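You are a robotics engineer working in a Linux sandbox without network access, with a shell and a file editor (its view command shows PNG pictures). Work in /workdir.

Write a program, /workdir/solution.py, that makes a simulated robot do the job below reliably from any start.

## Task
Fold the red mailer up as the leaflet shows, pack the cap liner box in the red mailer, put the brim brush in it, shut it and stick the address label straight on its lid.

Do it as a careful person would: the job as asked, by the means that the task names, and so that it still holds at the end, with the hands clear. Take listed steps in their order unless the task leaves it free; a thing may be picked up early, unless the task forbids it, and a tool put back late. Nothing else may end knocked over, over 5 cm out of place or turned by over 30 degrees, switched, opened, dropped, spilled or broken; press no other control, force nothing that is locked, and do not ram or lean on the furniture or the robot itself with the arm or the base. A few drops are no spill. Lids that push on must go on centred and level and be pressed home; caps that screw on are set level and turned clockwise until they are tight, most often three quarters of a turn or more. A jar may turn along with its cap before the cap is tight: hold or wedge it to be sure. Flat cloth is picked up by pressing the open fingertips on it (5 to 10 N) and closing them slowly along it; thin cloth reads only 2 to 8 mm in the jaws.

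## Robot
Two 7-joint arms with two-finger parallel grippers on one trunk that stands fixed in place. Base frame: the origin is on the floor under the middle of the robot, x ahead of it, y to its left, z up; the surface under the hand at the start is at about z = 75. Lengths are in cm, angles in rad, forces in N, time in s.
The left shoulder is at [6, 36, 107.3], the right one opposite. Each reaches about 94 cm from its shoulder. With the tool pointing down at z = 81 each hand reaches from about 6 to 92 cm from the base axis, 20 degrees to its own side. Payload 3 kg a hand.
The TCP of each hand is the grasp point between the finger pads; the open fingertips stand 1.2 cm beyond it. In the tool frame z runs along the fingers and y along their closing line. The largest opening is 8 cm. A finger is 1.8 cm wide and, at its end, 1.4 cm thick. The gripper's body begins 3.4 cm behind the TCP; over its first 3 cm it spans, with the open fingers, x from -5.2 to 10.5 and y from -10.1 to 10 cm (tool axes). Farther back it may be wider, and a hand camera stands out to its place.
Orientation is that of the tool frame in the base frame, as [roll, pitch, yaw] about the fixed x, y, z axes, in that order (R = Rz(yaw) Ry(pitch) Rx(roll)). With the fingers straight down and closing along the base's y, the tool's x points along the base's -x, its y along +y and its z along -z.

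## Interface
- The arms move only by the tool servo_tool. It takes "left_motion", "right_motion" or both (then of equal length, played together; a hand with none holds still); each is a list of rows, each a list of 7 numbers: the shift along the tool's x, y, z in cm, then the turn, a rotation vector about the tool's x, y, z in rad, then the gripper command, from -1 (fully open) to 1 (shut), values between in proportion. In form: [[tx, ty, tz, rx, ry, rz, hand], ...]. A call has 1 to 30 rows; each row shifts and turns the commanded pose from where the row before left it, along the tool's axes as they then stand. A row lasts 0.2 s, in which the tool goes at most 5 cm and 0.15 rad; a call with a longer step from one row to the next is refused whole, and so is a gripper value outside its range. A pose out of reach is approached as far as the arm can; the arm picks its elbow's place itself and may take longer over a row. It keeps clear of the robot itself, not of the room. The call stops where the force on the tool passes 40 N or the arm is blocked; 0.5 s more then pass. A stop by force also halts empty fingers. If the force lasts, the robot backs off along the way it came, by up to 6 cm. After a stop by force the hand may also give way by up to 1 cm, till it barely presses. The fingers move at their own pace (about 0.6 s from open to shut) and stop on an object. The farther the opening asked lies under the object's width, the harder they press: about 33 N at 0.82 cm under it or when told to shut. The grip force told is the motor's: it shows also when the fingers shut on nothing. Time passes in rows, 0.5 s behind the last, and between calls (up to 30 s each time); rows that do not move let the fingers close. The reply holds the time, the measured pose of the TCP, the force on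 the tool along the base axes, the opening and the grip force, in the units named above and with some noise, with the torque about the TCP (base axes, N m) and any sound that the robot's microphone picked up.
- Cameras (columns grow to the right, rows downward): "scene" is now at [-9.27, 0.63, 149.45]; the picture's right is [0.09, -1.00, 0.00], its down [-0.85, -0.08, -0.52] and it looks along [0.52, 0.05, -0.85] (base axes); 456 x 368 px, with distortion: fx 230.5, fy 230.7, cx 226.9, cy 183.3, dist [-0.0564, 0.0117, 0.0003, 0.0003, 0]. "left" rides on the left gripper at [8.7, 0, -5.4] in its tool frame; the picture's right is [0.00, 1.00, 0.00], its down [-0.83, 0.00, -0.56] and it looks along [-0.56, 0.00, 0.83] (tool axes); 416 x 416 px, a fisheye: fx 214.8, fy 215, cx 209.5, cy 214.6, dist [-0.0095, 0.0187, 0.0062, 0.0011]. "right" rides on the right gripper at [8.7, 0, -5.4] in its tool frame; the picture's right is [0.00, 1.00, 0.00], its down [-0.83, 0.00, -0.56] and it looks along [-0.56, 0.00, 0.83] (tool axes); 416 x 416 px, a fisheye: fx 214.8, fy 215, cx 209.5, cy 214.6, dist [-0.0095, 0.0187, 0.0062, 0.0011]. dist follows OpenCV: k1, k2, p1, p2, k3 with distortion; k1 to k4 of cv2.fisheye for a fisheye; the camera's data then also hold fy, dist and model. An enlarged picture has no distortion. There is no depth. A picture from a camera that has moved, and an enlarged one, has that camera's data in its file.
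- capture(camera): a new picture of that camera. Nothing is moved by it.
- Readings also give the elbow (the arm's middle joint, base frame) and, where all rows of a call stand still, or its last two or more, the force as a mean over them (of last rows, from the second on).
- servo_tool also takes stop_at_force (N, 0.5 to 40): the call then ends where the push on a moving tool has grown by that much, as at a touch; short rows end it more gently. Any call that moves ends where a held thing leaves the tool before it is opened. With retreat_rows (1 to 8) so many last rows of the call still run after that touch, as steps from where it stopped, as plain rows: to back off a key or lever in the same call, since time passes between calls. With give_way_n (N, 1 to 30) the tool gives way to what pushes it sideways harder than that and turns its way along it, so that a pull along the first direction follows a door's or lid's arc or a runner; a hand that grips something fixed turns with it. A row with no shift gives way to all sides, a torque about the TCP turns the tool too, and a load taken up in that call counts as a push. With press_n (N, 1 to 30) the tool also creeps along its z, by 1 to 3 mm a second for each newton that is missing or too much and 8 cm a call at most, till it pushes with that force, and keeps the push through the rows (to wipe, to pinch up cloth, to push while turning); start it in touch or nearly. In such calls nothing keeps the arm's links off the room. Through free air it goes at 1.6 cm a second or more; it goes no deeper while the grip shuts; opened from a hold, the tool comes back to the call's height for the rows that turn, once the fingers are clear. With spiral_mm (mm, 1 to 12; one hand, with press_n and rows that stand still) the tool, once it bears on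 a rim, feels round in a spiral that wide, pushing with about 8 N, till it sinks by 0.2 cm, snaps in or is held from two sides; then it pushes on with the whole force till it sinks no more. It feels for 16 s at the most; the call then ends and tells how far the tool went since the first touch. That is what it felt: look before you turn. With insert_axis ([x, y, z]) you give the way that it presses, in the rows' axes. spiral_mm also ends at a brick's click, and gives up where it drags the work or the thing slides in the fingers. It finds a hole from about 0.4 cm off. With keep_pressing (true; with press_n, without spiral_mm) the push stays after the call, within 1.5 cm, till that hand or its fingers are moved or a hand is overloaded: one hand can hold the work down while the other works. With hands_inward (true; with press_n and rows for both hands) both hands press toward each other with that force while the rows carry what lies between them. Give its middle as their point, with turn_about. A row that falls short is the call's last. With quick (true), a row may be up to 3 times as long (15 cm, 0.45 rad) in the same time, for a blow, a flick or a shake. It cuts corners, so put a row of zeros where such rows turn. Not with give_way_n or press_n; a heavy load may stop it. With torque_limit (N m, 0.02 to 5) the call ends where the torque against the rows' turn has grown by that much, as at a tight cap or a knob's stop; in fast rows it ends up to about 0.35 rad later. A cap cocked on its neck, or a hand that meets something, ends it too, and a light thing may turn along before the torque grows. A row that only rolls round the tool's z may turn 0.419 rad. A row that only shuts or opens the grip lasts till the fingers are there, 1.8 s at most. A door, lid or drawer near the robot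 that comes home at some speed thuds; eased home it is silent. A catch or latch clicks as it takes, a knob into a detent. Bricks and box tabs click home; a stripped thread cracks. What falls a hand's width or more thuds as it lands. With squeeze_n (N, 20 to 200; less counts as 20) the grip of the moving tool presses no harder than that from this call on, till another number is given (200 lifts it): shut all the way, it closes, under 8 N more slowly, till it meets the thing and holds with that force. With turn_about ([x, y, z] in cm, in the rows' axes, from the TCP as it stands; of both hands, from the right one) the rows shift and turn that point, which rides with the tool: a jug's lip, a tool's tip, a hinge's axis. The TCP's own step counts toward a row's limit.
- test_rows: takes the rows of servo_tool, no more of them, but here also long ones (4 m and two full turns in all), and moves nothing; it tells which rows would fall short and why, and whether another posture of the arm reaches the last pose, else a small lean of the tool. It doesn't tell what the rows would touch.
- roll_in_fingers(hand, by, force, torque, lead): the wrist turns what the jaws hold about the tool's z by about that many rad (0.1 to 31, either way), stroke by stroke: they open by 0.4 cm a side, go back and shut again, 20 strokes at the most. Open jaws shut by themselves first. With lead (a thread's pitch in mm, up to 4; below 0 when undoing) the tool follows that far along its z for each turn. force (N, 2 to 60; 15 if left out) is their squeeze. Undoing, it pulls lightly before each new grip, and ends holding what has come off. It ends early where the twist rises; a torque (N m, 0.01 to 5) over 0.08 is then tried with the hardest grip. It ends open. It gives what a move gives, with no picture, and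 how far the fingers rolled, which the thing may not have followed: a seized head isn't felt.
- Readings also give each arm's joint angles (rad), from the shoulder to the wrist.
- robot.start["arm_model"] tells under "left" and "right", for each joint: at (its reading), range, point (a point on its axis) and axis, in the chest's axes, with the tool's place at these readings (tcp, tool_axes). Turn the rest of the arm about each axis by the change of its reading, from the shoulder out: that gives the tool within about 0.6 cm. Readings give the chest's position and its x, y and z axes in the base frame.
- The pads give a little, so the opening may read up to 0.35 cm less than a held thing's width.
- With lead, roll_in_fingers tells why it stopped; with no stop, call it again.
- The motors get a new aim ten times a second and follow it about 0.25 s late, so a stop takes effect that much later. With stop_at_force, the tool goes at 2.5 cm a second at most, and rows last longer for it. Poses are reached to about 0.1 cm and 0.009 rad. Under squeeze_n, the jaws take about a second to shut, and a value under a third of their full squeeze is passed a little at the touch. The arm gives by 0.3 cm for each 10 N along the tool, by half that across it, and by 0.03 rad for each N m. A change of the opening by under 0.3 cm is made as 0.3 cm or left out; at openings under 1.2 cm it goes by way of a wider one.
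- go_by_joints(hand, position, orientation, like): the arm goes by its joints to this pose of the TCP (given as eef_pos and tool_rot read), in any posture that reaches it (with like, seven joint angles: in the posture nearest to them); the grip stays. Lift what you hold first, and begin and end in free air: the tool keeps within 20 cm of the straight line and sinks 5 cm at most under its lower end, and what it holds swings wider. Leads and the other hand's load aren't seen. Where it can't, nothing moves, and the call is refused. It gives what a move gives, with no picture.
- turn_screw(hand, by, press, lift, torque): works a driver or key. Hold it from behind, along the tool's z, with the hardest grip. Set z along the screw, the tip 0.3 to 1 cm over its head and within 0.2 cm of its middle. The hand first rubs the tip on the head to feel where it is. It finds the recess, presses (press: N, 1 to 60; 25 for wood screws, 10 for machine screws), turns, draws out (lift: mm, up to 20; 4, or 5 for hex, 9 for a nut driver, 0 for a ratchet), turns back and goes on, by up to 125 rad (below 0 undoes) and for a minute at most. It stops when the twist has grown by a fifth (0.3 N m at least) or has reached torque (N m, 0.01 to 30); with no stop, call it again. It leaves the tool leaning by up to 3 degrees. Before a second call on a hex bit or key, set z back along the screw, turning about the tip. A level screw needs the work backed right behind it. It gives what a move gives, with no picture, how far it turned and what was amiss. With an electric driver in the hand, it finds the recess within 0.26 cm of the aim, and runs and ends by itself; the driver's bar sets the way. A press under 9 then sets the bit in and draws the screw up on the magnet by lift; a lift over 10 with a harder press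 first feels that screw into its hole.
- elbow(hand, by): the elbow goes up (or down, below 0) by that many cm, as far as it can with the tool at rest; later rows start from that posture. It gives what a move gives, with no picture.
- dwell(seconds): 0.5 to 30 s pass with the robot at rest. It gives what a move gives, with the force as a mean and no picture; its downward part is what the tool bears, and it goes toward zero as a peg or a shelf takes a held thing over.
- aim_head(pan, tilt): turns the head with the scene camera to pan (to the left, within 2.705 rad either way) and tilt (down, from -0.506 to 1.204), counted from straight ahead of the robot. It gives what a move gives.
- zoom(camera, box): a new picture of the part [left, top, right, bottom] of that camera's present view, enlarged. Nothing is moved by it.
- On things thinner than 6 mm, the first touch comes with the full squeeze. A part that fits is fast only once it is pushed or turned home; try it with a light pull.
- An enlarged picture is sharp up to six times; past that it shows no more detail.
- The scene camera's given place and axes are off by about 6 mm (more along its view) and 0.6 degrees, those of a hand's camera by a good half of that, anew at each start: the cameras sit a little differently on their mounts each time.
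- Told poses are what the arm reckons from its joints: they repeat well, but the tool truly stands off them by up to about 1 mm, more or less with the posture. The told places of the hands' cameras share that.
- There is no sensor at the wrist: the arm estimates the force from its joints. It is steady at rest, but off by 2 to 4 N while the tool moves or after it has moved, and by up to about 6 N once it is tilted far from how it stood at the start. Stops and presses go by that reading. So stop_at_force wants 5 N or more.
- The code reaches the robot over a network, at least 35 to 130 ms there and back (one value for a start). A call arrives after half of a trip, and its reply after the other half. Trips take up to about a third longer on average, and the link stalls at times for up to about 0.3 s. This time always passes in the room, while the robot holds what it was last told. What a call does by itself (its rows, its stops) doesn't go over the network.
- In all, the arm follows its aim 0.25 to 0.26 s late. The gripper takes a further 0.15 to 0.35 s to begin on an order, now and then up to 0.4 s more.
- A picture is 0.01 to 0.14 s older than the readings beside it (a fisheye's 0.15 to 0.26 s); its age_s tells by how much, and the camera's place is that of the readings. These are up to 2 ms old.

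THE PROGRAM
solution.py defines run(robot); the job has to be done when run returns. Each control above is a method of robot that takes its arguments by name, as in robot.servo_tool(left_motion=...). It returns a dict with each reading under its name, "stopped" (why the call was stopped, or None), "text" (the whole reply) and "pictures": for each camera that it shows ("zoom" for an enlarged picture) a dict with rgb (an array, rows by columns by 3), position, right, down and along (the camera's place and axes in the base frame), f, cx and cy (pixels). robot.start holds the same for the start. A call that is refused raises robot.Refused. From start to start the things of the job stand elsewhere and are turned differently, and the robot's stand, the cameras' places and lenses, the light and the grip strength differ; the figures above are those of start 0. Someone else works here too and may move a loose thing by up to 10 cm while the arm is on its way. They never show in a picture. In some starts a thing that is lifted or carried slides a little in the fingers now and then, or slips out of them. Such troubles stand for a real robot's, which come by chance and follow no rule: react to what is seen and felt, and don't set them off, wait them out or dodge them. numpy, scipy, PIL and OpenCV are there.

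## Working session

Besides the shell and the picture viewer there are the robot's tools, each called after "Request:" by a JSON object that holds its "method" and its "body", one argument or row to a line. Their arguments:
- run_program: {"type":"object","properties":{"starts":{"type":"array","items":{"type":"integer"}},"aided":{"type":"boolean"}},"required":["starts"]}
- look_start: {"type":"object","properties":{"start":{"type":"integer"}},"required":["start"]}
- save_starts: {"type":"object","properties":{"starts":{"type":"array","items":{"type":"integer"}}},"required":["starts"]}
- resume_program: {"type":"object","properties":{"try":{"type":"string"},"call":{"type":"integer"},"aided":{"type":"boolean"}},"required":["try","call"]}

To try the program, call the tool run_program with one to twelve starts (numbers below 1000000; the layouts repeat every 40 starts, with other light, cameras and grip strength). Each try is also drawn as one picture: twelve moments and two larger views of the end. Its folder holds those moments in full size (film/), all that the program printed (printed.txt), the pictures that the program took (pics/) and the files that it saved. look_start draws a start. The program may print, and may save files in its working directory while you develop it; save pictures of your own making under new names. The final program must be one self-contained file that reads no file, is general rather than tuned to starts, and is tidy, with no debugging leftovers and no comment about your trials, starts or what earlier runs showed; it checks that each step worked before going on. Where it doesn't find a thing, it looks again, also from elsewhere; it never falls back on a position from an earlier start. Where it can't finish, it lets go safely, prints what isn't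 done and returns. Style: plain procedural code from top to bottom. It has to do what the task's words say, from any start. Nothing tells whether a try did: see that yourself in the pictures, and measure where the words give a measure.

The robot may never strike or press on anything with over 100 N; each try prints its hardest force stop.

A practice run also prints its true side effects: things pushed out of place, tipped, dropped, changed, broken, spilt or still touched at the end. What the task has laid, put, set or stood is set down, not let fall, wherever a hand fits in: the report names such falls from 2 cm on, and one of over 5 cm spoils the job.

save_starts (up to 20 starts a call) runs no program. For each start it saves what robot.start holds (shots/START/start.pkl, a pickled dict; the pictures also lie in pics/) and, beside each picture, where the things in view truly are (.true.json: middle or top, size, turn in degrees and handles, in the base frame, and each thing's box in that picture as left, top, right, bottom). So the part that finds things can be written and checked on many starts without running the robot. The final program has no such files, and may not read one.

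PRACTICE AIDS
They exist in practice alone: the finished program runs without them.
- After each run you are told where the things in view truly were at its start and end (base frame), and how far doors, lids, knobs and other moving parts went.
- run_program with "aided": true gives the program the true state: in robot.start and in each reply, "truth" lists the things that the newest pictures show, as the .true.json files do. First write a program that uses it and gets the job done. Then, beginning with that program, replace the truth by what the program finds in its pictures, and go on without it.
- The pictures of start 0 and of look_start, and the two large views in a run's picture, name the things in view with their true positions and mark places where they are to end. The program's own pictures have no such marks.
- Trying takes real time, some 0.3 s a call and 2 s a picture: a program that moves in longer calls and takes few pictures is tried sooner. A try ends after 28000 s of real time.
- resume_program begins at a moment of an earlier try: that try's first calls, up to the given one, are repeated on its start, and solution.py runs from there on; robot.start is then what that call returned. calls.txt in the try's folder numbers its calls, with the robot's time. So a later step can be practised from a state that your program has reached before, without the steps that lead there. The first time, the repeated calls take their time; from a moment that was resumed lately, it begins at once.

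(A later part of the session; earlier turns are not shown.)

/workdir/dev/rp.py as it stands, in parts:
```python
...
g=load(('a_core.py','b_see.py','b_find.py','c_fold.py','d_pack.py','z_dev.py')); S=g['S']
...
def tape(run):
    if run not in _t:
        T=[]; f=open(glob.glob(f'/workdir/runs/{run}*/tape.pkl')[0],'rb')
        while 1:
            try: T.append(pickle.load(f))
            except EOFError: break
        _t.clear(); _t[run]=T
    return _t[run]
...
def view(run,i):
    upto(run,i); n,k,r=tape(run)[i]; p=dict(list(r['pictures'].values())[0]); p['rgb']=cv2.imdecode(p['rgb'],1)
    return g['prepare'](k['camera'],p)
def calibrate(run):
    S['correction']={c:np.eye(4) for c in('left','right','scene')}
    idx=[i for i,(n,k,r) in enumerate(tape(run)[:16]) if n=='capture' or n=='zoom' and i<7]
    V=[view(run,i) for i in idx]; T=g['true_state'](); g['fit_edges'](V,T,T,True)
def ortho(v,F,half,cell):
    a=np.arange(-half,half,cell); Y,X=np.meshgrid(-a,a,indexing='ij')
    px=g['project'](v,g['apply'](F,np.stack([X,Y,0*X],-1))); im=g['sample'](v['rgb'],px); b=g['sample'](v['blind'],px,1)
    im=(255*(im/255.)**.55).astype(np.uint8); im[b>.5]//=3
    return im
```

```bash
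cd /workdir/runs; for s in 45 79; do echo == $s; sed -n '/== pack the cap/,/== shut/p' 083_start$s/log.txt | grep -v "match" | cut -c1-170 | head -48; done; cat ../dev/vt.py | head -40; df -h /workdir | tail -1
```

```text
== 45
== pack the cap liner box 0 489.8
  found #315 liner q0.83 [0.04,0.10,0.00]-0.0
  found #315 brush q0.86 [0.17,0.07,0.00]-180.0
plan liner [(np.float64(-1.04), 'left'), (np.float64(-1.07), 'right'), (np.float64(-1.7), 'right')]
  drift left [0.273,0.006] 507.2
  found #320 liner q0.82 [0.04,0.10,0.00]1.0
[gripped] #323 L[31.3,5.3,2.2] f[-3,1,-0] w4.35 d[0.01,-0.27]0.2 
  look #329 q0.93 e[0.3,-0.0]-0 
[down] #330 L[-3.7,0.4,4.1] f[-3,-3,2] w4.35 d[0.16,-0.31]0.1 
  found #337 liner q0.81 [-0.11,0.26,0.00]-0.5
  look #342 q0.97 e[0.2,0.0]-0 
== put the brim brush in 0 540.8
  found #347 brush q0.86 [0.17,0.07,0.00]-180.0
plan brush [(np.float64(-0.19), 'left'), (np.float64(-0.2), 'right'), (np.float64(-0.28), 'left')]
  found #352 brush q0.86 [0.21,0.19,0.00]178.0
[gripped] #355 L[36.6,-0.6,1.4] f[-1,0,0] w3.12 d[0.03,-0.22]0.1 
  look #361 q0.81 e[0.3,0.0]-0 Lf=89(-8) 
[down] #362 L[0.0,0.3,2.9] f[-2,-0,1] w3.12 d[0.04,-0.25]0.2 
  drift left [0.168,0.004] 582.7
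  found #369 brush q0.54 [-8.66,2.67,-0.60]-94.5
  !! 370 right hand out of reach, approached as far as the arm can row 4 (row 4: the arm would meet the other arm; short by 1.0 cm and 0.0 rad)
SETBACK #370 a hand could not go its way move:189 < go:196 < travel:210 < overlook:739
[state] #370 L[-25.8,-4.1,26.0] f[-1,-1,0] w8.01 R[-4.8,-6.7,32.0] f[-1,-0,0] w7.98 d[0.04,-0.25]0.2 
  !! 374 right hand out of reach, approached as far as the arm can row 4 (row 4: the arm would meet the other arm; short by 0.7 cm and 0.0 rad)
  look #383 q0.98 e[0.3,0.0]0 
  look #388 q0.97 e[0.3,0.0]0 Lf=89(-9) 
== put the brim brush in 1 620.4
  found #393 brush q0.53 [-8.70,2.95,-0.60]-94.5
  found #397 brush q0.58 [-11.22,16.67,-0.60]-92.0
plan brush [(np.float64(-0.05), 'left'), (np.float64(-0.15), 'left'), (np.float64(-0.25), 'left')]
  drift right [0.195,0.004] 672.8
  found #402 brush q0.30 [-11.03,17.46,-0.60]-91.5
SETBACK #402 the brush has been moved pick:1438 < pack:1481 < <lambda>:1635 < carry_out:1652
[state] #402 L[-11.3,16.9,12.7] f[-2,-0,0] w3.78 R[68.9,-7.2,28.2] f[-1,-1,0] w7.98 d[0.03,-0.28]-0.1 
  look #415 q0.97 e[0.3,-0.0]0 
  drift right [0.197,0.004] 699.6
  look #420 q0.97 e[0.3,0.0]0 Lf=89(-8) 
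== put the brim brush in 2 699.6
  drift right [0.313,0.005] 707.5
  found #425 brush q0.34 [0.97,8.20,-2.00]2.0
  found #429 brush q0.55 [-31.77,14.95,-2.00]-155.5
plan brush [(np.float64(-0.05), 'left'), (np.float64(-0.11), 'left'), (np.float64(-0.17), 'left')]
  found #434 brush q0.39 [-30.85,12.16,-2.00]-127.0
SETBACK #434 the brush has been moved pick:1438 < pack:1481 < <lambda>:1635 < carry_out:1652
[state] #434 L[-32.1,15.1,12.7] f[-2,1,0] w5.16 R[69.0,-7.3,28.0] f[-1,0,0] w7.98 d[0.02,-0.28]-0.0 
  look #447 q0.97 e[0.3,0.0]0 
  look #452 q0.97 e[0.3,0.0]-0 
== put the brim brush in 3 786.2
== 79
== pack the cap liner box 0 486.6
  found #327 liner q0.75 [-0.57,0.15,0.00]0.5
  found #327 brush q0.81 [-0.27,0.42,0.00]1.5
plan liner [(np.float64(-1.13), 'left'), (np.float64(-1.2), 'right'), (np.float64(-1.51), 'left')]
  drift right [0.241,0.003] 502.4
  found #332 liner q0.67 [-0.04,-0.21,0.00]-0.5
[gripped] #335 L[37.1,-10.8,2.2] f[-0,-2,-1] w4.37 d[0.04,-0.14]-0.5 
  look #341 q0.92 e[0.0,-0.0]0 
[down] #342 L[-3.7,0.3,4.1] f[-1,-2,1] w4.37 d[0.30,-0.03]0.5 
  found #349 liner q0.71 [-0.10,-0.37,0.00]1.0
  look #354 q0.96 e[0.1,-0.0]0 Lf=89(-9) 
== put the brim brush in 0 545.2
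  found #359 brush q0.83 [-0.30,0.30,0.00]1.0
plan brush [(np.float64(-0.09), 'left'), (np.float64(-0.14), 'right'), (np.float64(-0.16), 'left')]
  drift right [0.209,0.005] 559.6
  found #364 brush q0.82 [-0.02,0.22,0.00]3.0
[gripped] #367 L[30.0,-7.0,1.5] f[-1,-2,-0] w3.12 d[-0.02,-0.08]-0.1 
  look #373 q0.83 e[-0.0,0.0]-0 lid=-54(+7) 
  STOP 374 stopped in row 9 (left hand): the held thing left the tool; the commanded pose is now the measured one
SETBACK #374 stopped in row 9 (left hand): the held thing left the tool; the commanded pose is now the  move:189 < go:196 < place:1467 < pack:1483
[state] #374 L[0.1,0.3,3.2] f[-1,-3,1] w2.36 R[68.3,-14.2,27.9] f[0,0,0] w8.02 d[0.05,0.03]0.2 
  look #390 q0.96 e[0.2,-0.1]0 
  look #395 q0.97 e[0.2,-0.0]0 Lf=89(-14) Rb=89(-9) 
== put the brim brush in 1 611.9
  found #400 brush q0.51 [-6.50,-31.40,1.20]93.5
  found #404 brush q0.55 [-6.54,-31.48,1.20]93.5
  look #409 q0.96 e[0.2,-0.0]0 Lf=89(-14) Rb=89(-10) 
== shut the mailer 0 657.9
"""offline bench for the vision"""
import pickle,glob,sys,numpy as np,cv2,os
sys.path.insert(0,'/workdir/dev')
def load(files=('a_core.py','b_see.py','b_find.py','z_dev.py')):
    g={}; exec(''.join(open('/workdir/src/'+f).read() for f in files if os.path.exists('/workdir/src/'+f)),g)
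    g['say']=lambda *a:None
    g['S']['correction']={c:np.eye(4) for c in('left','right','scene')}
    return g
_el={}
def elbows(run):
    if run not in _el:
        d={}
        with open(f'/workdir/runs/{run}/tape.pkl','rb') as f:
            while 1:
                try: n,k,r=pickle.load(f)
                except EOFError: break
                if 'left_elbow' in r: d[r['time']]={h:np.array(r[h+'_elbow']) for h in('left','right')}
        _el[run]=d
    return _el[run]
def look(g,run,i):
    L=pickle.load(open(f'/workdir/runs/{run}/look{i:02d}.pkl','rb')); S=g['S']
    if 'elbow' not in L:
        try: L['elbow']=elbows(run)[L['time']]
        except Exception:
            import geo; L['elbow']={h:geo.fk(h,np.array(L['q'][h]))[1][3] for h in('left','right')}
    S.update(at=L['at'],width=L['width'],elbow=L['elbow']); g['TRUTH'].clear(); g['TRUTH'].update(L['truth'])
    return L,[g['prepare'](c,p) for c,p in L['views'].items()]
def count(run): return len(glob.glob(f'/workdir/runs/{run}/look*.pkl'))
def draw(g,v,mailer,fold,size=420):
    im=(255*(v['rgb']/255.)**.7).astype(np.uint8); im[v['blind']>0]//=2; im[v['blind']>0,2]+=50
    k=size/im.shape[0]; im=cv2.resize(im,None,fx=k,fy=k,interpolation=cv2.INTER_CUBIC)
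    for n,P,s in g['faces'](v,g['panel_frames'](mailer,fold)):
        cv2.polylines(im,[np.int32(16*((g['project'](v,P).clip(-900,900)+.5)*k-.5))],True,(0,255,0),1,cv2.LINE_AA,4)
    w=im.shape[1]; return im[:,(w-size)//2:(w-size)//2+size]
/dev/vda        252G  3.0G   79G   4% /
```

```bash
cd /workdir/runs; echo == 61; head -30 083_start61/log.txt | cut -c1-170; cat 083_start61/printed.txt | tail -12
```

```text
== 61
  drift right [0.201,0.001] 6.7
  drift right [0.214,0.001] 14.1
  look #15 q0.97 e[-0.1,0.1]-0 
  found #20 label q0.87 [0.13,-0.00,0.18]0.0
edge 54.8 board -10.9
== bend the front and back walls up 0 19.6
[at -4.2 -2.2 -62] #20 d[0.11,0.08]0.1 
  look #25 q0.98 e[-0.1,0.1]-0 
  look #32 q0.98 e[0.0,0.1]-0 
[at 3.7 0.5 -89] #32 d[0.09,-0.04]0.1 
[hold] #36 L[-6.1,4.3,0.5] f[-1,-8,22] w8.0 d[0.09,0.06]0.1 
  look #41 q0.94 e[0.0,0.1]-0 
[lifted] #43 L[-6.1,4.4,0.6] f[1,-0,19] w8.0 R[5.7,-5.8,3.8] f[5,-6,-0] w2.1 d[0.14,0.28]1.3 F=55 Lb=2 
[astride] #44 L[-6.1,4.4,0.6] f[1,0,19] w8.0 R[5.6,-6.4,3.3] f[2,-1,-1] w1.22 d[0.14,0.28]1.3 F=53 
[pinch] #45 L[-6.1,4.4,0.6] f[1,-1,19] w8.0 R[5.6,-6.4,3.2] f[-1,1,1] w0.27 d[0.04,0.18]0.3 F=61 
[carried] #48 R[5.5,-6.4,3.3] f[-1,1,5] w0.27 d[0.13,0.26]-0.1 
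[hold] #52 L[-10.1,16.2,0.6] f[3,-9,18] w1.52 d[0.13,0.26]-0.1 
[swung] #54 L[-10.2,16.5,0.6] f[-2,3,14] w1.53 R[5.5,-1.1,11.8] f[1,0,2] w0.24 d[0.07,2.54]-0.1 tilt53 F=24 B=50 lid=4 
[carried] #59 R[5.6,-6.5,3.3] f[-0,-0,1] w0.25 d[0.16,0.05]0.0 F=61 B=40 
  look #66 q0.44 e[0.7,0.2]1 F=48(+35) B=39(-58) lid=2(+22) Lf=-1(+8) Lo=0(-12) Li=-0(-24) Ro=0(+10) 
SETBACK #66 the mailer is not seen as it was expected look:576 < break_hinges:1061 < carry_out:1652
[state] #66 L[-19.1,-5.0,21.1] f[-1,-0,0] w8.0 R[19.1,-4.9,20.9] f[0,-0,0] w7.95 d[0.15,-2.61]-1.0 tilt40 
  drift right [0.276,0.007] 109.3
  look #79 q0.58 e[-1.2,-0.5]0 F=48(+21) B=39(-40) Lf=-1(+33) Ro=0(+24) Ri=0(-28) 
  look #84 q0.29 e[1.9,-0.8]8 F=48(+25) B=39(-55) lid=2(+14) Lw=-0(+9) Rw=0(-22) Rb=0(+46) Ro=0(-24) Ri=0(-17) 
  look #89 q0.43 e[4.5,1.8]0 B=39(-57) tuck=0(+23) Lb=1(+30) Lo=0(-26) Rb=0(+31) Ro=0(-24) Ri=0(-16) 
SETBACK #97 the mailer cannot be made out carry_out:1647 < run:1670
[state] #97 L[-25.8,5.1,31.8] f[1,2,-2] w8.0 R[44.1,-22.7,31.8] f[0,0,1] w7.95 d[0.15,-2.61]-1.0 tilt40 
END liner [39.89,-2.10,2.50] -30.0
END brush [36.16,-8.64,2.60] -30.0
Setback in trying to bend the front and back walls up: the mailer is not seen as it was expected.
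Stopped: the mailer cannot be made out. Not done: bend the front and back walls up; stand the front and back walls upright; fold the right ears in; roll the left wall over its ears; roll the right wall over its ears; fold the lid's wings in; crease the tuck flap; pack the cap liner box; put the brim brush in; shut the mailer; stick the label on.
```

```bash
cd /workdir/dev; cat > v11.py <<'E'
from rp import *
rows=[]
for run,idx in (('083_start45',(336,368,396)),('083_start79',(348,399,403))):
    calibrate(run); row=[]
    for i in idx:
        v=view(run,i); M=g['true_mailer']()
        F=M@g['pose']([0,0,2.0]); im=ortho(v,F,9,0.06); row.append(im)
        a=np.arange(-7,7,0.1); b=np.arange(-4,4,0.1); X,Y=np.meshgrid(a,b)
        px=g['project'](v,g['apply'](F,np.stack([X,Y,0*X],-1))); c=g['sample'](v['rgb'],px).reshape(-1,3); red=g['sample'](v['red'],px).ravel()>0.5
        c=c[~red]; white=np.percentile(c.sum(1),95)
        print(run,i,g['apply'](np.linalg.inv(M),v['frame'][:3,3]).round(1),'nonred',len(c)/100,'white',white.round(),'bright',(c.sum(1)>0.7*white).sum()/100,'blue',(c[:,2]>1.3*c[:,0]).sum()/100,'other',((c.sum(1)<0.6*white)&(c[:,2]<1.0*c[:,0])).sum()/100)
    rows.append(np.hstack(row))
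cv2.imwrite('/tmp/a.png',np.vstack(rows)[...,::-1])
E
python v11.py
```

```text
083_start45 336 [ 1.8 -2.5 30.9] nonred 62.26 white 202.0 bright 33.17 blue 11.51 other 13.03
083_start45 368 [ 3.5 -0.9 31. ] nonred 62.78 white 93.0 bright 11.19 blue 7.52 other 39.37
083_start45 396 [  3.5 -10.8  39. ] nonred 73.06 white 84.0 bright 14.35 blue 6.66 other 46.1
083_start79 348 [ 0.  -0.7 31. ] nonred 66.38 white 110.0 bright 25.2 blue 9.03 other 24.23
083_start79 399 [ 3.9  0.2 30.8] nonred 66.72 white 110.0 bright 25.79 blue 8.88 other 24.61
083_start79 403 [ 3.5 -9.8 38.8] nonred 69.38 white 99.0 bright 26.24 blue 8.9 other 25.38
```

View /tmp/a.png

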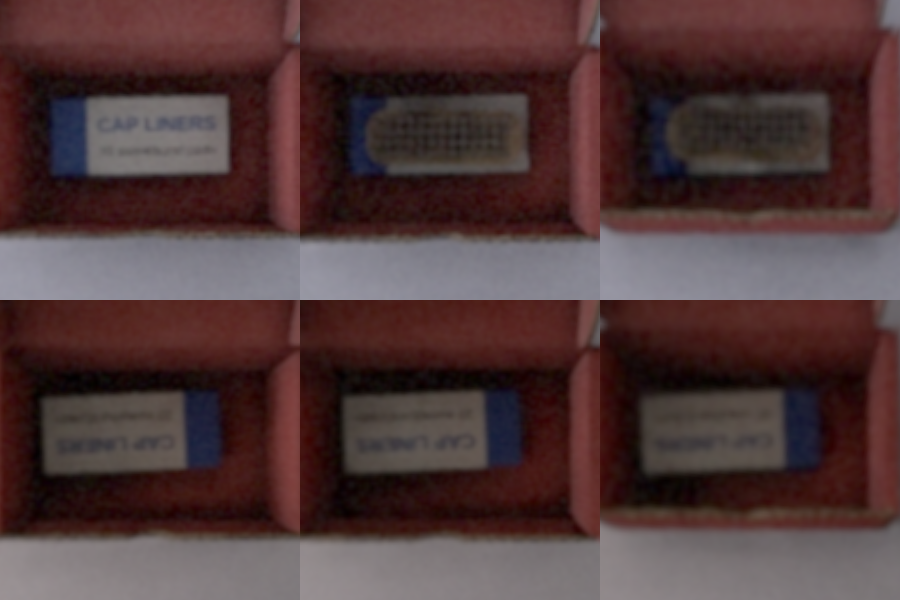

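```bash
cd /workdir/dev; cat > v12.py <<'E'
from rp import *
from scipy.spatial.transform import Rotation as R
run=sys.argv[1]
T=tape(run); H=('left','right')
def P(r,h): return g['pose'](r[h+'_eef_pos'],R.from_euler('xyz',r[h+'_tool_rot']).as_matrix())
C={h:P(T[0][2],h) for h in H}
for i,(n,k,r) in enumerate(T):
    if 'left_eef_pos' not in r: continue
    for h in H:
        for row in k.get(h+'_motion') or []:
            C[h]=C[h]@g['pose'](row[:3],R.from_rotvec(row[3:6]).as_matrix())
        if r.get('stopped') or any(x.startswith(h+' hand') for x in r) or n=='go_by_joints': C[h]=P(r,h)
    if n=='dwell':
        print(i,r['time'],*[(h[0],(P(r,h)[:3,3]-C[h][:3,3]).round(2).tolist(),round(float(np.linalg.norm(r[h+'_wrist_force'])))) for h in H])
E
python v12.py 083_start79 | awk 'NR%2==0' | cut -c1-120 | head -40
```

```text
7 8.7 ('l', [0.01, -0.02, -0.02], 2) ('r', [0.06, -0.02, 0.02], 1)
18 16.4 ('l', [-0.01, -0.0, 0.04], 1) ('r', [0.01, -0.0, 0.09], 1)
29 31.8 ('l', [-0.01, 0.0, 0.06], 2) ('r', [0.06, -0.05, 0.02], 1)
41 42.2 ('l', [-0.01, 0.03, 0.02], 3) ('r', [0.03, -0.02, 0.01], 1)
74 92.8 ('l', [-0.02, 0.07, 0.05], 3) ('r', [-0.06, -0.03, -0.0], 2)
90 120.0 ('l', [0.31, 0.21, 0.67], 18) ('r', [0.16, 0.03, 0.91], 24)
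99 144.9 ('l', [0.17, 0.03, 0.33], 10) ('r', [0.33, 0.06, 0.93], 21)
109 159.9 ('l', [0.08, 0.11, 0.01], 2) ('r', [0.1, -0.02, -0.03], 2)
124 173.8 ('l', [-0.01, 0.11, -0.03], 2) ('r', [0.05, 0.01, 0.02], 1)
136 182.9 ('l', [0.07, 0.05, 0.22], 8) ('r', [0.04, -0.01, 0.02], 2)
147 198.5 ('l', [0.07, 0.17, 0.19], 6) ('r', [0.07, -0.08, 0.02], 3)
154 218.5 ('l', [0.09, 0.17, 0.21], 6) ('r', [0.02, -0.07, 0.01], 2)
173 244.7 ('l', [-0.02, 0.1, 0.03], 2) ('r', [0.03, -0.08, 0.04], 2)
186 256.4 ('l', [-0.05, 0.07, 0.04], 2) ('r', [0.08, -0.08, 0.12], 4)
196 284.1 ('l', [0.01, 0.09, 0.05], 3) ('r', [0.07, -0.12, 0.11], 4)
212 313.8 ('l', [-0.0, 0.16, 0.03], 2) ('r', [0.06, -0.07, 0.1], 5)
236 353.6 ('l', [-0.02, 0.14, 0.04], 3) ('r', [-0.01, -0.0, 0.05], 1)
258 390.5 ('l', [-0.01, 0.0, 0.02], 2) ('r', [-0.01, 0.02, -0.01], 3)
270 415.5 ('l', [-0.02, -0.0, -0.03], 3) ('r', [0.01, -0.03, 0.05], 1)
281 423.6 ('l', [-0.04, -0.01, -0.02], 3) ('r', [-0.04, 0.0, -0.01], 1)
292 446.3 ('l', [-0.01, 0.06, 0.06], 3) ('r', [-0.02, 0.02, 0.03], 2)
307 462.2 ('l', [-0.09, -0.01, 0.05], 3) ('r', [0.17, 0.17, 0.87], 17)
325 491.4 ('l', [-0.02, -0.13, 0.08], 2) ('r', [-0.07, -0.0, 0.03], 1)
338 516.8 ('l', [-0.03, -0.1, 0.11], 3) ('r', [-0.19, 0.03, 0.06], 0)
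351 545.2 ('l', [-0.03, -0.08, 0.11], 3) ('r', [-0.06, -0.02, -0.0], 1)
362 559.6 ('l', [0.02, -0.11, 0.03], 2) ('r', [-0.07, 0.0, -0.07], 1)
387 604.1 ('l', [0.06, -0.06, 0.01], 3) ('r', [-0.05, 0.08, -0.0], 2)
398 616.8 ('l', [-0.0, 0.01, 0.04], 2) ('r', [-0.02, 0.0, -0.1], 1)
406 657.9 ('l', [-0.06, 0.12, 0.1], 2) ('r', [-0.1, 0.0, -0.02], 2)
428 697.8 ('l', [0.0, 0.05, 0.01], 3) ('r', [-0.03, -0.06, -0.11], 2)
438 705.8 ('l', [-0.0, 0.03, 0.04], 3) ('r', [-0.03, -0.0, -0.0], 2)
450 725.0 ('l', [0.04, 0.03, 0.03], 3) ('r', [-0.01, 0.04, 0.04], 2)
461 738.4 ('l', [-0.13, 0.07, 0.03], 1) ('r', [-0.06, -0.04, -0.08], 3)
```

```bash
cd /workdir/runs; grep -l "left the tool" */log.txt | tr '\n' ' '; echo; for d in 07[0-9]* 08[0-2]*; do [ -f $d/log.txt ] && echo "$d $(tail -1 $d/calls.txt | cut -c1-12) $(grep -c gripped $d/log.txt) $(grep -E 'SETBACK' $d/log.txt | cut -c1-70 | tr '\n' '|')"; done | cut -c1-260
```

```text
023_start12/log.txt 033_start12/log.txt 035_start12/log.txt 041_start12/log.txt 046_start12/log.txt 058_start3/log.txt 074_start11/log.txt 076_start3/log.txt 077_start13/log.txt 077_start32/log.txt 077_start33/log.txt 077_start36/log.txt 077_start6/log.txt 077_start7/log.txt 079_start33/log.txt 080_start36/log.txt 083_start79/log.txt 
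071_start3 276 519.2 s  0 
073_start3 56 78.6 s se 0 [SETBACK a hand could not go its way] t=78.6 L[-7.3,-12.4,16.0] f[-1,1|
074_start11 336 596.1 s  2 
074_start3 79 137.1 s s 0 [SETBACK a hand could not go its way] t=137.1 L[-13.1,-0.7,17.3] f[0,0|
075_start3 58 134.3 s d 0 [SETBACK enough] #58 L[-19.2,-5.6,21.1] f[0,0,-0] w7.04 R[18.9,-5.2,21|
076_start3 366 606.3 s  2 
076_start33 111 94.4 s z 0 [SETBACK the blank does not slide into place] #111 L[-13.4,6.4,16.1] f|
076_start6 111 102.9 s  0 [SETBACK the blank does not slide into place] #111 L[-13.5,6.4,16.1] f|
076_start7 57 51.1 s se 0 [SETBACK a hand could not go its way] #57 L[-13.9,6.9,1.7] f[1,1,-0] w|
077_start13 362 612.0 s  2 
077_start32 363 598.9 s  2 
077_start33 185 314.0 s  0 [SETBACK a hand could not go its way] #185 L[-7.7,-1.0,2.0] f[-1,-0,1]|
077_start36 299 511.3 s  1 [SETBACK a hand could not go its way] #299 L[-19.6,3.1,26.0] f[-1,1,0]|
077_start6 289 492.1 s  1 [SETBACK a hand could not go its way] #289 L[48.4,26.3,26.1] f[0,1,-1]|
077_start7 384 607.0 s  2 
078_start33 87 137.5 s z 0 [SETBACK end] #87 L[-19.1,-0.4,21.1] f[-0,1,1] w7.04 R[18.9,-4.9,21.1]|
079_start33 168 286.5 s  0 [SETBACK a hand could not go its way] #168 L[-7.8,-1.1,2.0] f[-1,-0,2]|
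080_start13 162 365.3 s  0 [SETBACK end] #162 L[-3.6,4.6,19.0] f[1,1,0] w0.28 R[18.9,-5.3,21.0] f|
080_start33 142 317.8 s  0 [SETBACK a hand could not go its way] #142 L[-7.7,-1.1,2.0] f[-1,-5,14|
080_start36 154 323.7 s  0 [SETBACK end] #154 L[-3.4,4.8,19.1] f[-1,0,-2] w0.29 R[18.0,-1.6,21.1]|
081_start33 156 348.1 s  0 [SETBACK end] #156 L[-3.5,5.2,19.1] f[0,1,-1] w0.29 R[19.1,-5.2,21.0] |
082_start33 142 331.1 s  0 [SETBACK end] #142 L[-3.7,4.9,19.1] f[-2,-0,4] w0.29 R[19.0,-5.4,21.0]|
```

```bash
cd /workdir/runs; for d in 074_start11 076_start3 077_start13 077_start32 077_start7 077_start36 077_start6; do echo == $d; grep -B1 -A1 "left the tool" $d/log.txt | cut -c1-150 | tail -7; grep -E "END|dropp|fell" $d/log.txt $d/printed.txt | cut -c1-150|head -4; done; ls 077_start13 | head -30 | tr '\n' ' '
```

```text
== 074_start11
[cage] t=283.5 L[-7.2,-1.2,3.2] f[-0,1,3] w2.75 d[-0.10,0.00]0.0 Lb=89 Lo=90 Lt=90 Li=61 
  STOP 287.9 stopped in row 3 (left hand): the held thing left the tool; the commanded pose is now the measured one
  >> 291.6 heard: click
--
[press] t=338.6 R[7.7,-1.1,2.2] f[1,-3,12] w1.21 d[-0.09,0.50]-0.0 Rt=70 Ri=106 
  STOP 340.3 stopped in row 4 (right hand): the held thing left the tool; the commanded pose is now the measured one
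  >> 346.8 heard: click
== 076_start3
[press] #179 L[-7.8,-1.1,2.0] f[-5,-1,12] w1.13 d[0.10,0.00]0.0 Lt=70 Li=108 
  STOP 182 stopped in row 3 (left hand): the held thing left the tool; the commanded pose is now the measured one
[press] #184 L[-7.8,-1.1,1.9] f[-3,-2,15] w1.0 d[0.20,0.00]0.0 Lt=76 Li=103 
== 077_start13
[cage] #207 R[7.1,-1.2,3.3] f[2,4,4] w2.65 d[-0.09,0.30]-0.0 B=89 Rf=89 Rb=89 Ro=90 Rt=99 Ri=52 
  STOP 210 stopped in row 2 (right hand): the held thing left the tool; the commanded pose is now the measured one
[press] #212 R[7.7,-1.1,2.0] f[-1,1,12] w1.09 d[-0.29,0.41]-0.0 tuck=-1 Rt=70 Ri=108 
--
[gripped] #295 L[30.3,4.8,1.5] f[3,-1,1] w3.11 d[0.00,0.00]-0.0 
  STOP 297 stopped in row 10 (left hand): the held thing left the tool; the commanded pose is now the measured one
[look] #302 d[0.00,0.00]-0.0 
== 077_start32
[cage] #188 L[-7.2,-1.2,3.3] f[-2,-0,6] w2.58 d[0.00,0.00]0.0 Lf=90 Lb=93 Lo=90 Lt=95 Li=56 
  STOP 191 stopped in row 2 (left hand): the held thing left the tool; the commanded pose is now the measured one
  >> 193 heard: click
--
  >> 217 heard: click
  STOP 217 stopped in row 2 (right hand): the held thing left the tool; the commanded pose is now the measured one
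[press] #219 R[7.7,-1.2,1.8] f[5,-5,13] w1.15 d[-0.30,0.40]0.0 Rt=84 Ri=96 
== 077_start7
[cage] #230 R[7.1,-1.2,3.3] f[3,2,3] w2.74 d[-0.09,0.30]-0.0 tuck=-0 Rf=89 Rb=89 Ro=89 Rt=98 Ri=51 
  STOP 233 stopped in row 3 (right hand): the held thing left the tool; the commanded pose is now the measured one
[press] #235 R[7.7,-1.1,2.0] f[7,-2,10] w1.06 d[-0.29,0.41]-0.0 B=89 Rt=70 Ri=108 
== 077_start36
--
[press] #223 R[7.8,-1.1,2.1] f[5,-3,18] w1.18 d[-0.09,0.29]-0.0 Ri=112 
  STOP 224 stopped in row 4 (right hand): the held thing left the tool; the commanded pose is now the measured one
[press] #228 R[7.7,-1.2,2.0] f[9,-4,19] w1.01 d[-0.28,0.22]-1.0 Rt=65 Ri=114 
[press] #232 R[7.7,-1.2,2.1] f[6,-2,18] w1.14 d[-0.19,0.25]-0.0 Rf=91 
  STOP 233 stopped in row 4 (right hand): the held thing left the tool; the commanded pose is now the measured one
CLICK False
== 077_start6
  >> 213 heard: click
  STOP 213 stopped in row 2 (right hand): the held thing left the tool; the commanded pose is now the measured one
[press] #215 R[7.7,-1.2,1.9] f[3,1,11] w1.12 d[-0.24,0.45]-0.0 Rt=80 Ri=99 
calls.txt film film.png log.txt look01.pkl look02.pkl look03.pkl look04.pkl look05.pkl look06.pkl look07.pkl look08.pkl look09.pkl look10.pkl look11.pkl look12.pkl look13.pkl look14.pkl look15.pkl look16.pkl look17.pkl look18.pkl look19.pkl look20.pkl look21.pkl look22.pkl look23.pkl look24.pkl look25.pkl look26.pkl 
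```

```bash
cd /workdir/runs; grep -v "match\|drift" 083_start46/log.txt | sed -n '/== roll the right/,$p' | cut -c1-210 | head -60; sed -n '/== shut/,$p' 083_start79/log.txt | cut -c1-170
```

```text
== roll the right wall over its ears 0 353.7
  look #238 q0.89 e[-0.1,0.2]1 
[tuck] #240 L[-3.6,6.0,19.0] f[0,-0,4] w0.3 d[0.27,0.30]0.3 
  look #244 q0.89 e[0.0,0.1]0 
[cage] #248 R[7.2,-1.2,3.3] f[3,1,4] w2.81 d[0.16,0.33]-0.2 Rf=90 Rb=90 Ro=90 Rt=99 Ri=49 
  >> 251 heard: click
[press] #253 R[7.9,-1.2,1.9] f[2,-0,10] w1.33 d[0.10,0.52]-0.2 B=90 tuck=-0 Rt=87 Ri=92 
  look #259 q0.88 e[0.0,0.2]-0 
[wing] #261 L[-3.8,5.2,19.0] f[-4,2,2] w0.3 R[3.9,2.7,12.0] f[6,-1,-0] w0.0 d[0.09,-0.22]1.2 tilt2 Rw=158 
  !! 264 right hand out of reach, approached as far as the arm can row 6 (row 6: joint 5, 6 at its end (1 is at the shoulder); short by 0.3 cm and 0.122 rad)
SETBACK #264 a hand could not go its way move:189 < park:237 < erect_right:1274 < carry_out:1652
[state] #264 L[-3.6,5.1,19.0] f[-1,1,2] w0.3 R[15.3,1.1,19.7] f[4,2,-0] w3.33 d[0.12,-0.00]0.2 Rw=92 
  !! 266 right hand out of reach, approached as far as the arm can row 2 (row 2: joint 5, 6 at its end (1 is at the shoulder); short by 1.2 cm and 0.0 rad)
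  !! 270 right hand out of reach, approached as far as the arm can row 1 (row 1: joint 5, 6 at its end (1 is at the shoulder); short by 3.8 cm and 0.0 rad)
  look #277 q0.97 e[-0.0,0.2]0 
  look #282 q0.97 e[0.0,0.1]0 
== roll the right wall over its ears 1 438.4
== fold the lid's wings in 0 438.4
  look #287 q0.98 e[0.0,0.1]0 
[tuck] #289 R[3.5,4.9,19.1] f[4,2,-1] w0.3 d[0.11,-0.09]-0.3 
  look #293 q0.98 e[0.0,0.0]1 
[wing] #295 L[-3.9,2.6,11.8] f[-1,-0,-0] w0.0 R[3.6,5.0,19.2] f[4,2,-1] w0.3 d[0.08,-0.12]-0.7 Lw=158 
  look #304 q0.96 e[0.1,0.1]1 Lw=92 
== crease the tuck flap 0 470.9
  look #309 q0.97 e[0.1,0.1]1 Rf=89(-9) 
[hold] #313 R[7.6,0.0,7.3] f[6,1,18] w6.99 d[0.09,-0.04]-0.7 Rt=95 Ri=85 
  look #318 q0.90 e[0.0,0.1]1 Rf=90(-8) 
[tuck] #320 L[-3.6,5.3,19.0] f[0,0,0] w0.3 d[0.11,0.03]-0.7 lid=-2 
  look #330 q0.97 e[0.1,0.1]-0 lid=-56 tuck=52 Lf=89(-10) Rf=89(-8) 
== pack the cap liner box 0 511.3
  found #335 liner q0.68 [-0.33,-0.19,0.00]1.5
  found #335 brush q0.86 [-0.24,-0.22,0.00]1.0
plan liner [(np.float64(-1.04), 'right'), (np.float64(-1.69), 'right'), (np.float64(-1.69), 'left')]
  found #340 liner q0.63 [-0.29,-0.19,0.00]1.0
[gripped] #343 R[36.6,31.0,2.3] f[2,4,-0] w4.37 d[0.13,-0.02]0.1 
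  look #349 q0.97 e[-0.0,0.1]-0 Lf=89(-8) Rf=89(-8) 
SETBACK #349 the mailer is out of reach place:1460 < pack:1483 < <lambda>:1634 < carry_out:1652
[state] #349 L[-15.2,-2.5,26.0] f[-1,0,0] w7.99 R[14.4,-0.8,13.0] f[2,1,0] w4.37 d[0.11,0.02]0.2 lid=-54 
  look #365 q0.97 e[-0.0,0.1]-0 
  look #370 q0.95 e[0.0,0.1]-0 Lf=89(-9) 
== pack the cap liner box 1 583.2
  look #375 q0.88 e[0.0,0.1]-0 Lf=89(-9) Rf=89(-9) Rb=89(-8) 
[grab] #378 L[-5.6,-4.8,4.2] f[0,-2,6] w0.3 d[-0.05,0.07]0.1 
  look #382 q0.94 e[0.1,0.2]-0 lid=-54(-9) Lf=89(-11) Rf=89(-8) Rb=89(-8) 
[carried] #383 L[-5.3,-5.1,4.2] f[-0,-2,7] w0.3 d[0.19,-0.15]-0.0 
  look #390 q0.98 e[0.0,0.1]-0 Lf=89(-9) Rf=89(-8) Rb=89(-9) 
  found #395 liner q0.45 [36.54,15.26,-0.80]-78.0
  found #399 liner q0.53 [47.18,7.14,-0.80]106.0
  found #403 liner q0.58 [53.80,25.97,-0.80]2.5
  found #403 brush q0.63 [4.10,12.33,0.00]89.0
plan liner [(np.float64(0.26), 'left'), (np.float64(0.2), 'left'), (np.float64(0.13), 'left')]
  found #408 liner q0.25 [57.42,27.45,-0.80]-10.0
SETBACK #408 the liner has been moved pick:1438 < pack:1481 < <lambda>:1634 < carry_out:1652
[state] #408 L[-22.0,-8.8,11.9] f[-0,1,-1] w6.51 R[71.1,17.0,28.0] f[0,-0,-1] w7.77 d[0.09,-0.02]0.2 lid=-56 
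  look #421 q0.97 e[-0.0,0.1]-0 Lf=89(-8) Rb=89(-8) 
  look #426 q0.97 e[0.0,0.1]-0 Lf=89(-9) Rf=89(-9) Rb=89(-9) 
== pack the cap liner box 2 722.1
  found #431 liner q0.39 [47.15,32.40,-0.80]-43.0
  found #435 liner q0.59 [69.39,6.27,-0.80]-42.5
  found #435 brush q0.64 [-1.22,14.91,1.40]5.0
== shut the mailer 0 657.9
  look #414 q0.97 e[0.1,-0.0]-0 Lf=89(-14) Rb=89(-9) 
[hold] #418 R[7.7,0.1,7.2] f[-1,2,21] w6.99 d[-0.05,-0.08]0.0 
[l65] #422 L[0.4,-1.5,7.6] f[-1,-3,2] w5.4 R[7.8,0.0,7.2] f[-1,-1,21] w6.99 d[-0.05,0.02]0.0 lid=66 tuck=108 
[press] #424 L[0.4,-3.8,6.2] f[-3,-4,8] w7.49 R[7.8,0.0,7.2] f[-1,-0,21] w6.99 d[-0.05,-0.08]0.0 lid=92 tuck=88 
  look #431 q0.97 e[0.2,0.0]-0 lid=92(+4) Lf=89(-13) Rb=89(-8) 
== stick the label on 0 697.8
  look #435 q0.97 e[0.2,-0.0]0 lid=92(+11) Lf=89(-14) Ri=84(+15) 
  found #435 label q-0.01 [-9.56,-50.83,-1.70]110.1
  found #440 label q0.87 [-0.54,0.13,0.18]1.0
  found #444 label q0.84 [-0.33,0.01,0.18]1.0
[nipped] #447 R[46.0,-8.1,9.3] f[5,-3,11] w0.04 d[-0.01,-0.18]-0.1 
[peeled] #449 R[44.2,-8.1,22.3] f[2,1,-2] w0.04 d[-0.01,-0.18]-0.1 
  found #452 label q0.28 [-0.20,2.25,-11.67]-10.0
  look #458 q0.98 e[0.2,-0.1]0 lid=92(+15) Lf=89(-10) 
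  look #464 q0.89 e[0.1,-0.1]0 lid=92(+15) Lf=89(-8) 
in hand 0.51 [0.40,0.48] 6.000000000000001
[pin] #467 L[2.1,2.9,6.8] f[-2,-6,12] w0.0 R[2.7,-2.3,7.7] f[-2,4,1] w0.04 d[-0.06,-0.01]-0.0 
  look #482 q0.88 e[0.2,0.1]0 lid=92(+21) Lf=89(-8) Ri=85(+16) 
  found #482 label q0.50 [-0.02,0.08,0.40]0.6
END liner [-1.07,0.74,2.00] -178.0
END brush [29.76,-7.44,2.60] -93.0
END label [3.11,0.19,6.20] -1.0
END F=89 B=91 lid=92 tuck=88 Lw=92 Lf=89 Lb=89 Lo=90 Lt=85 Li=94 Rw=91 Rf=89 Rb=89 Ro=90 Rt=95 Ri=85
```

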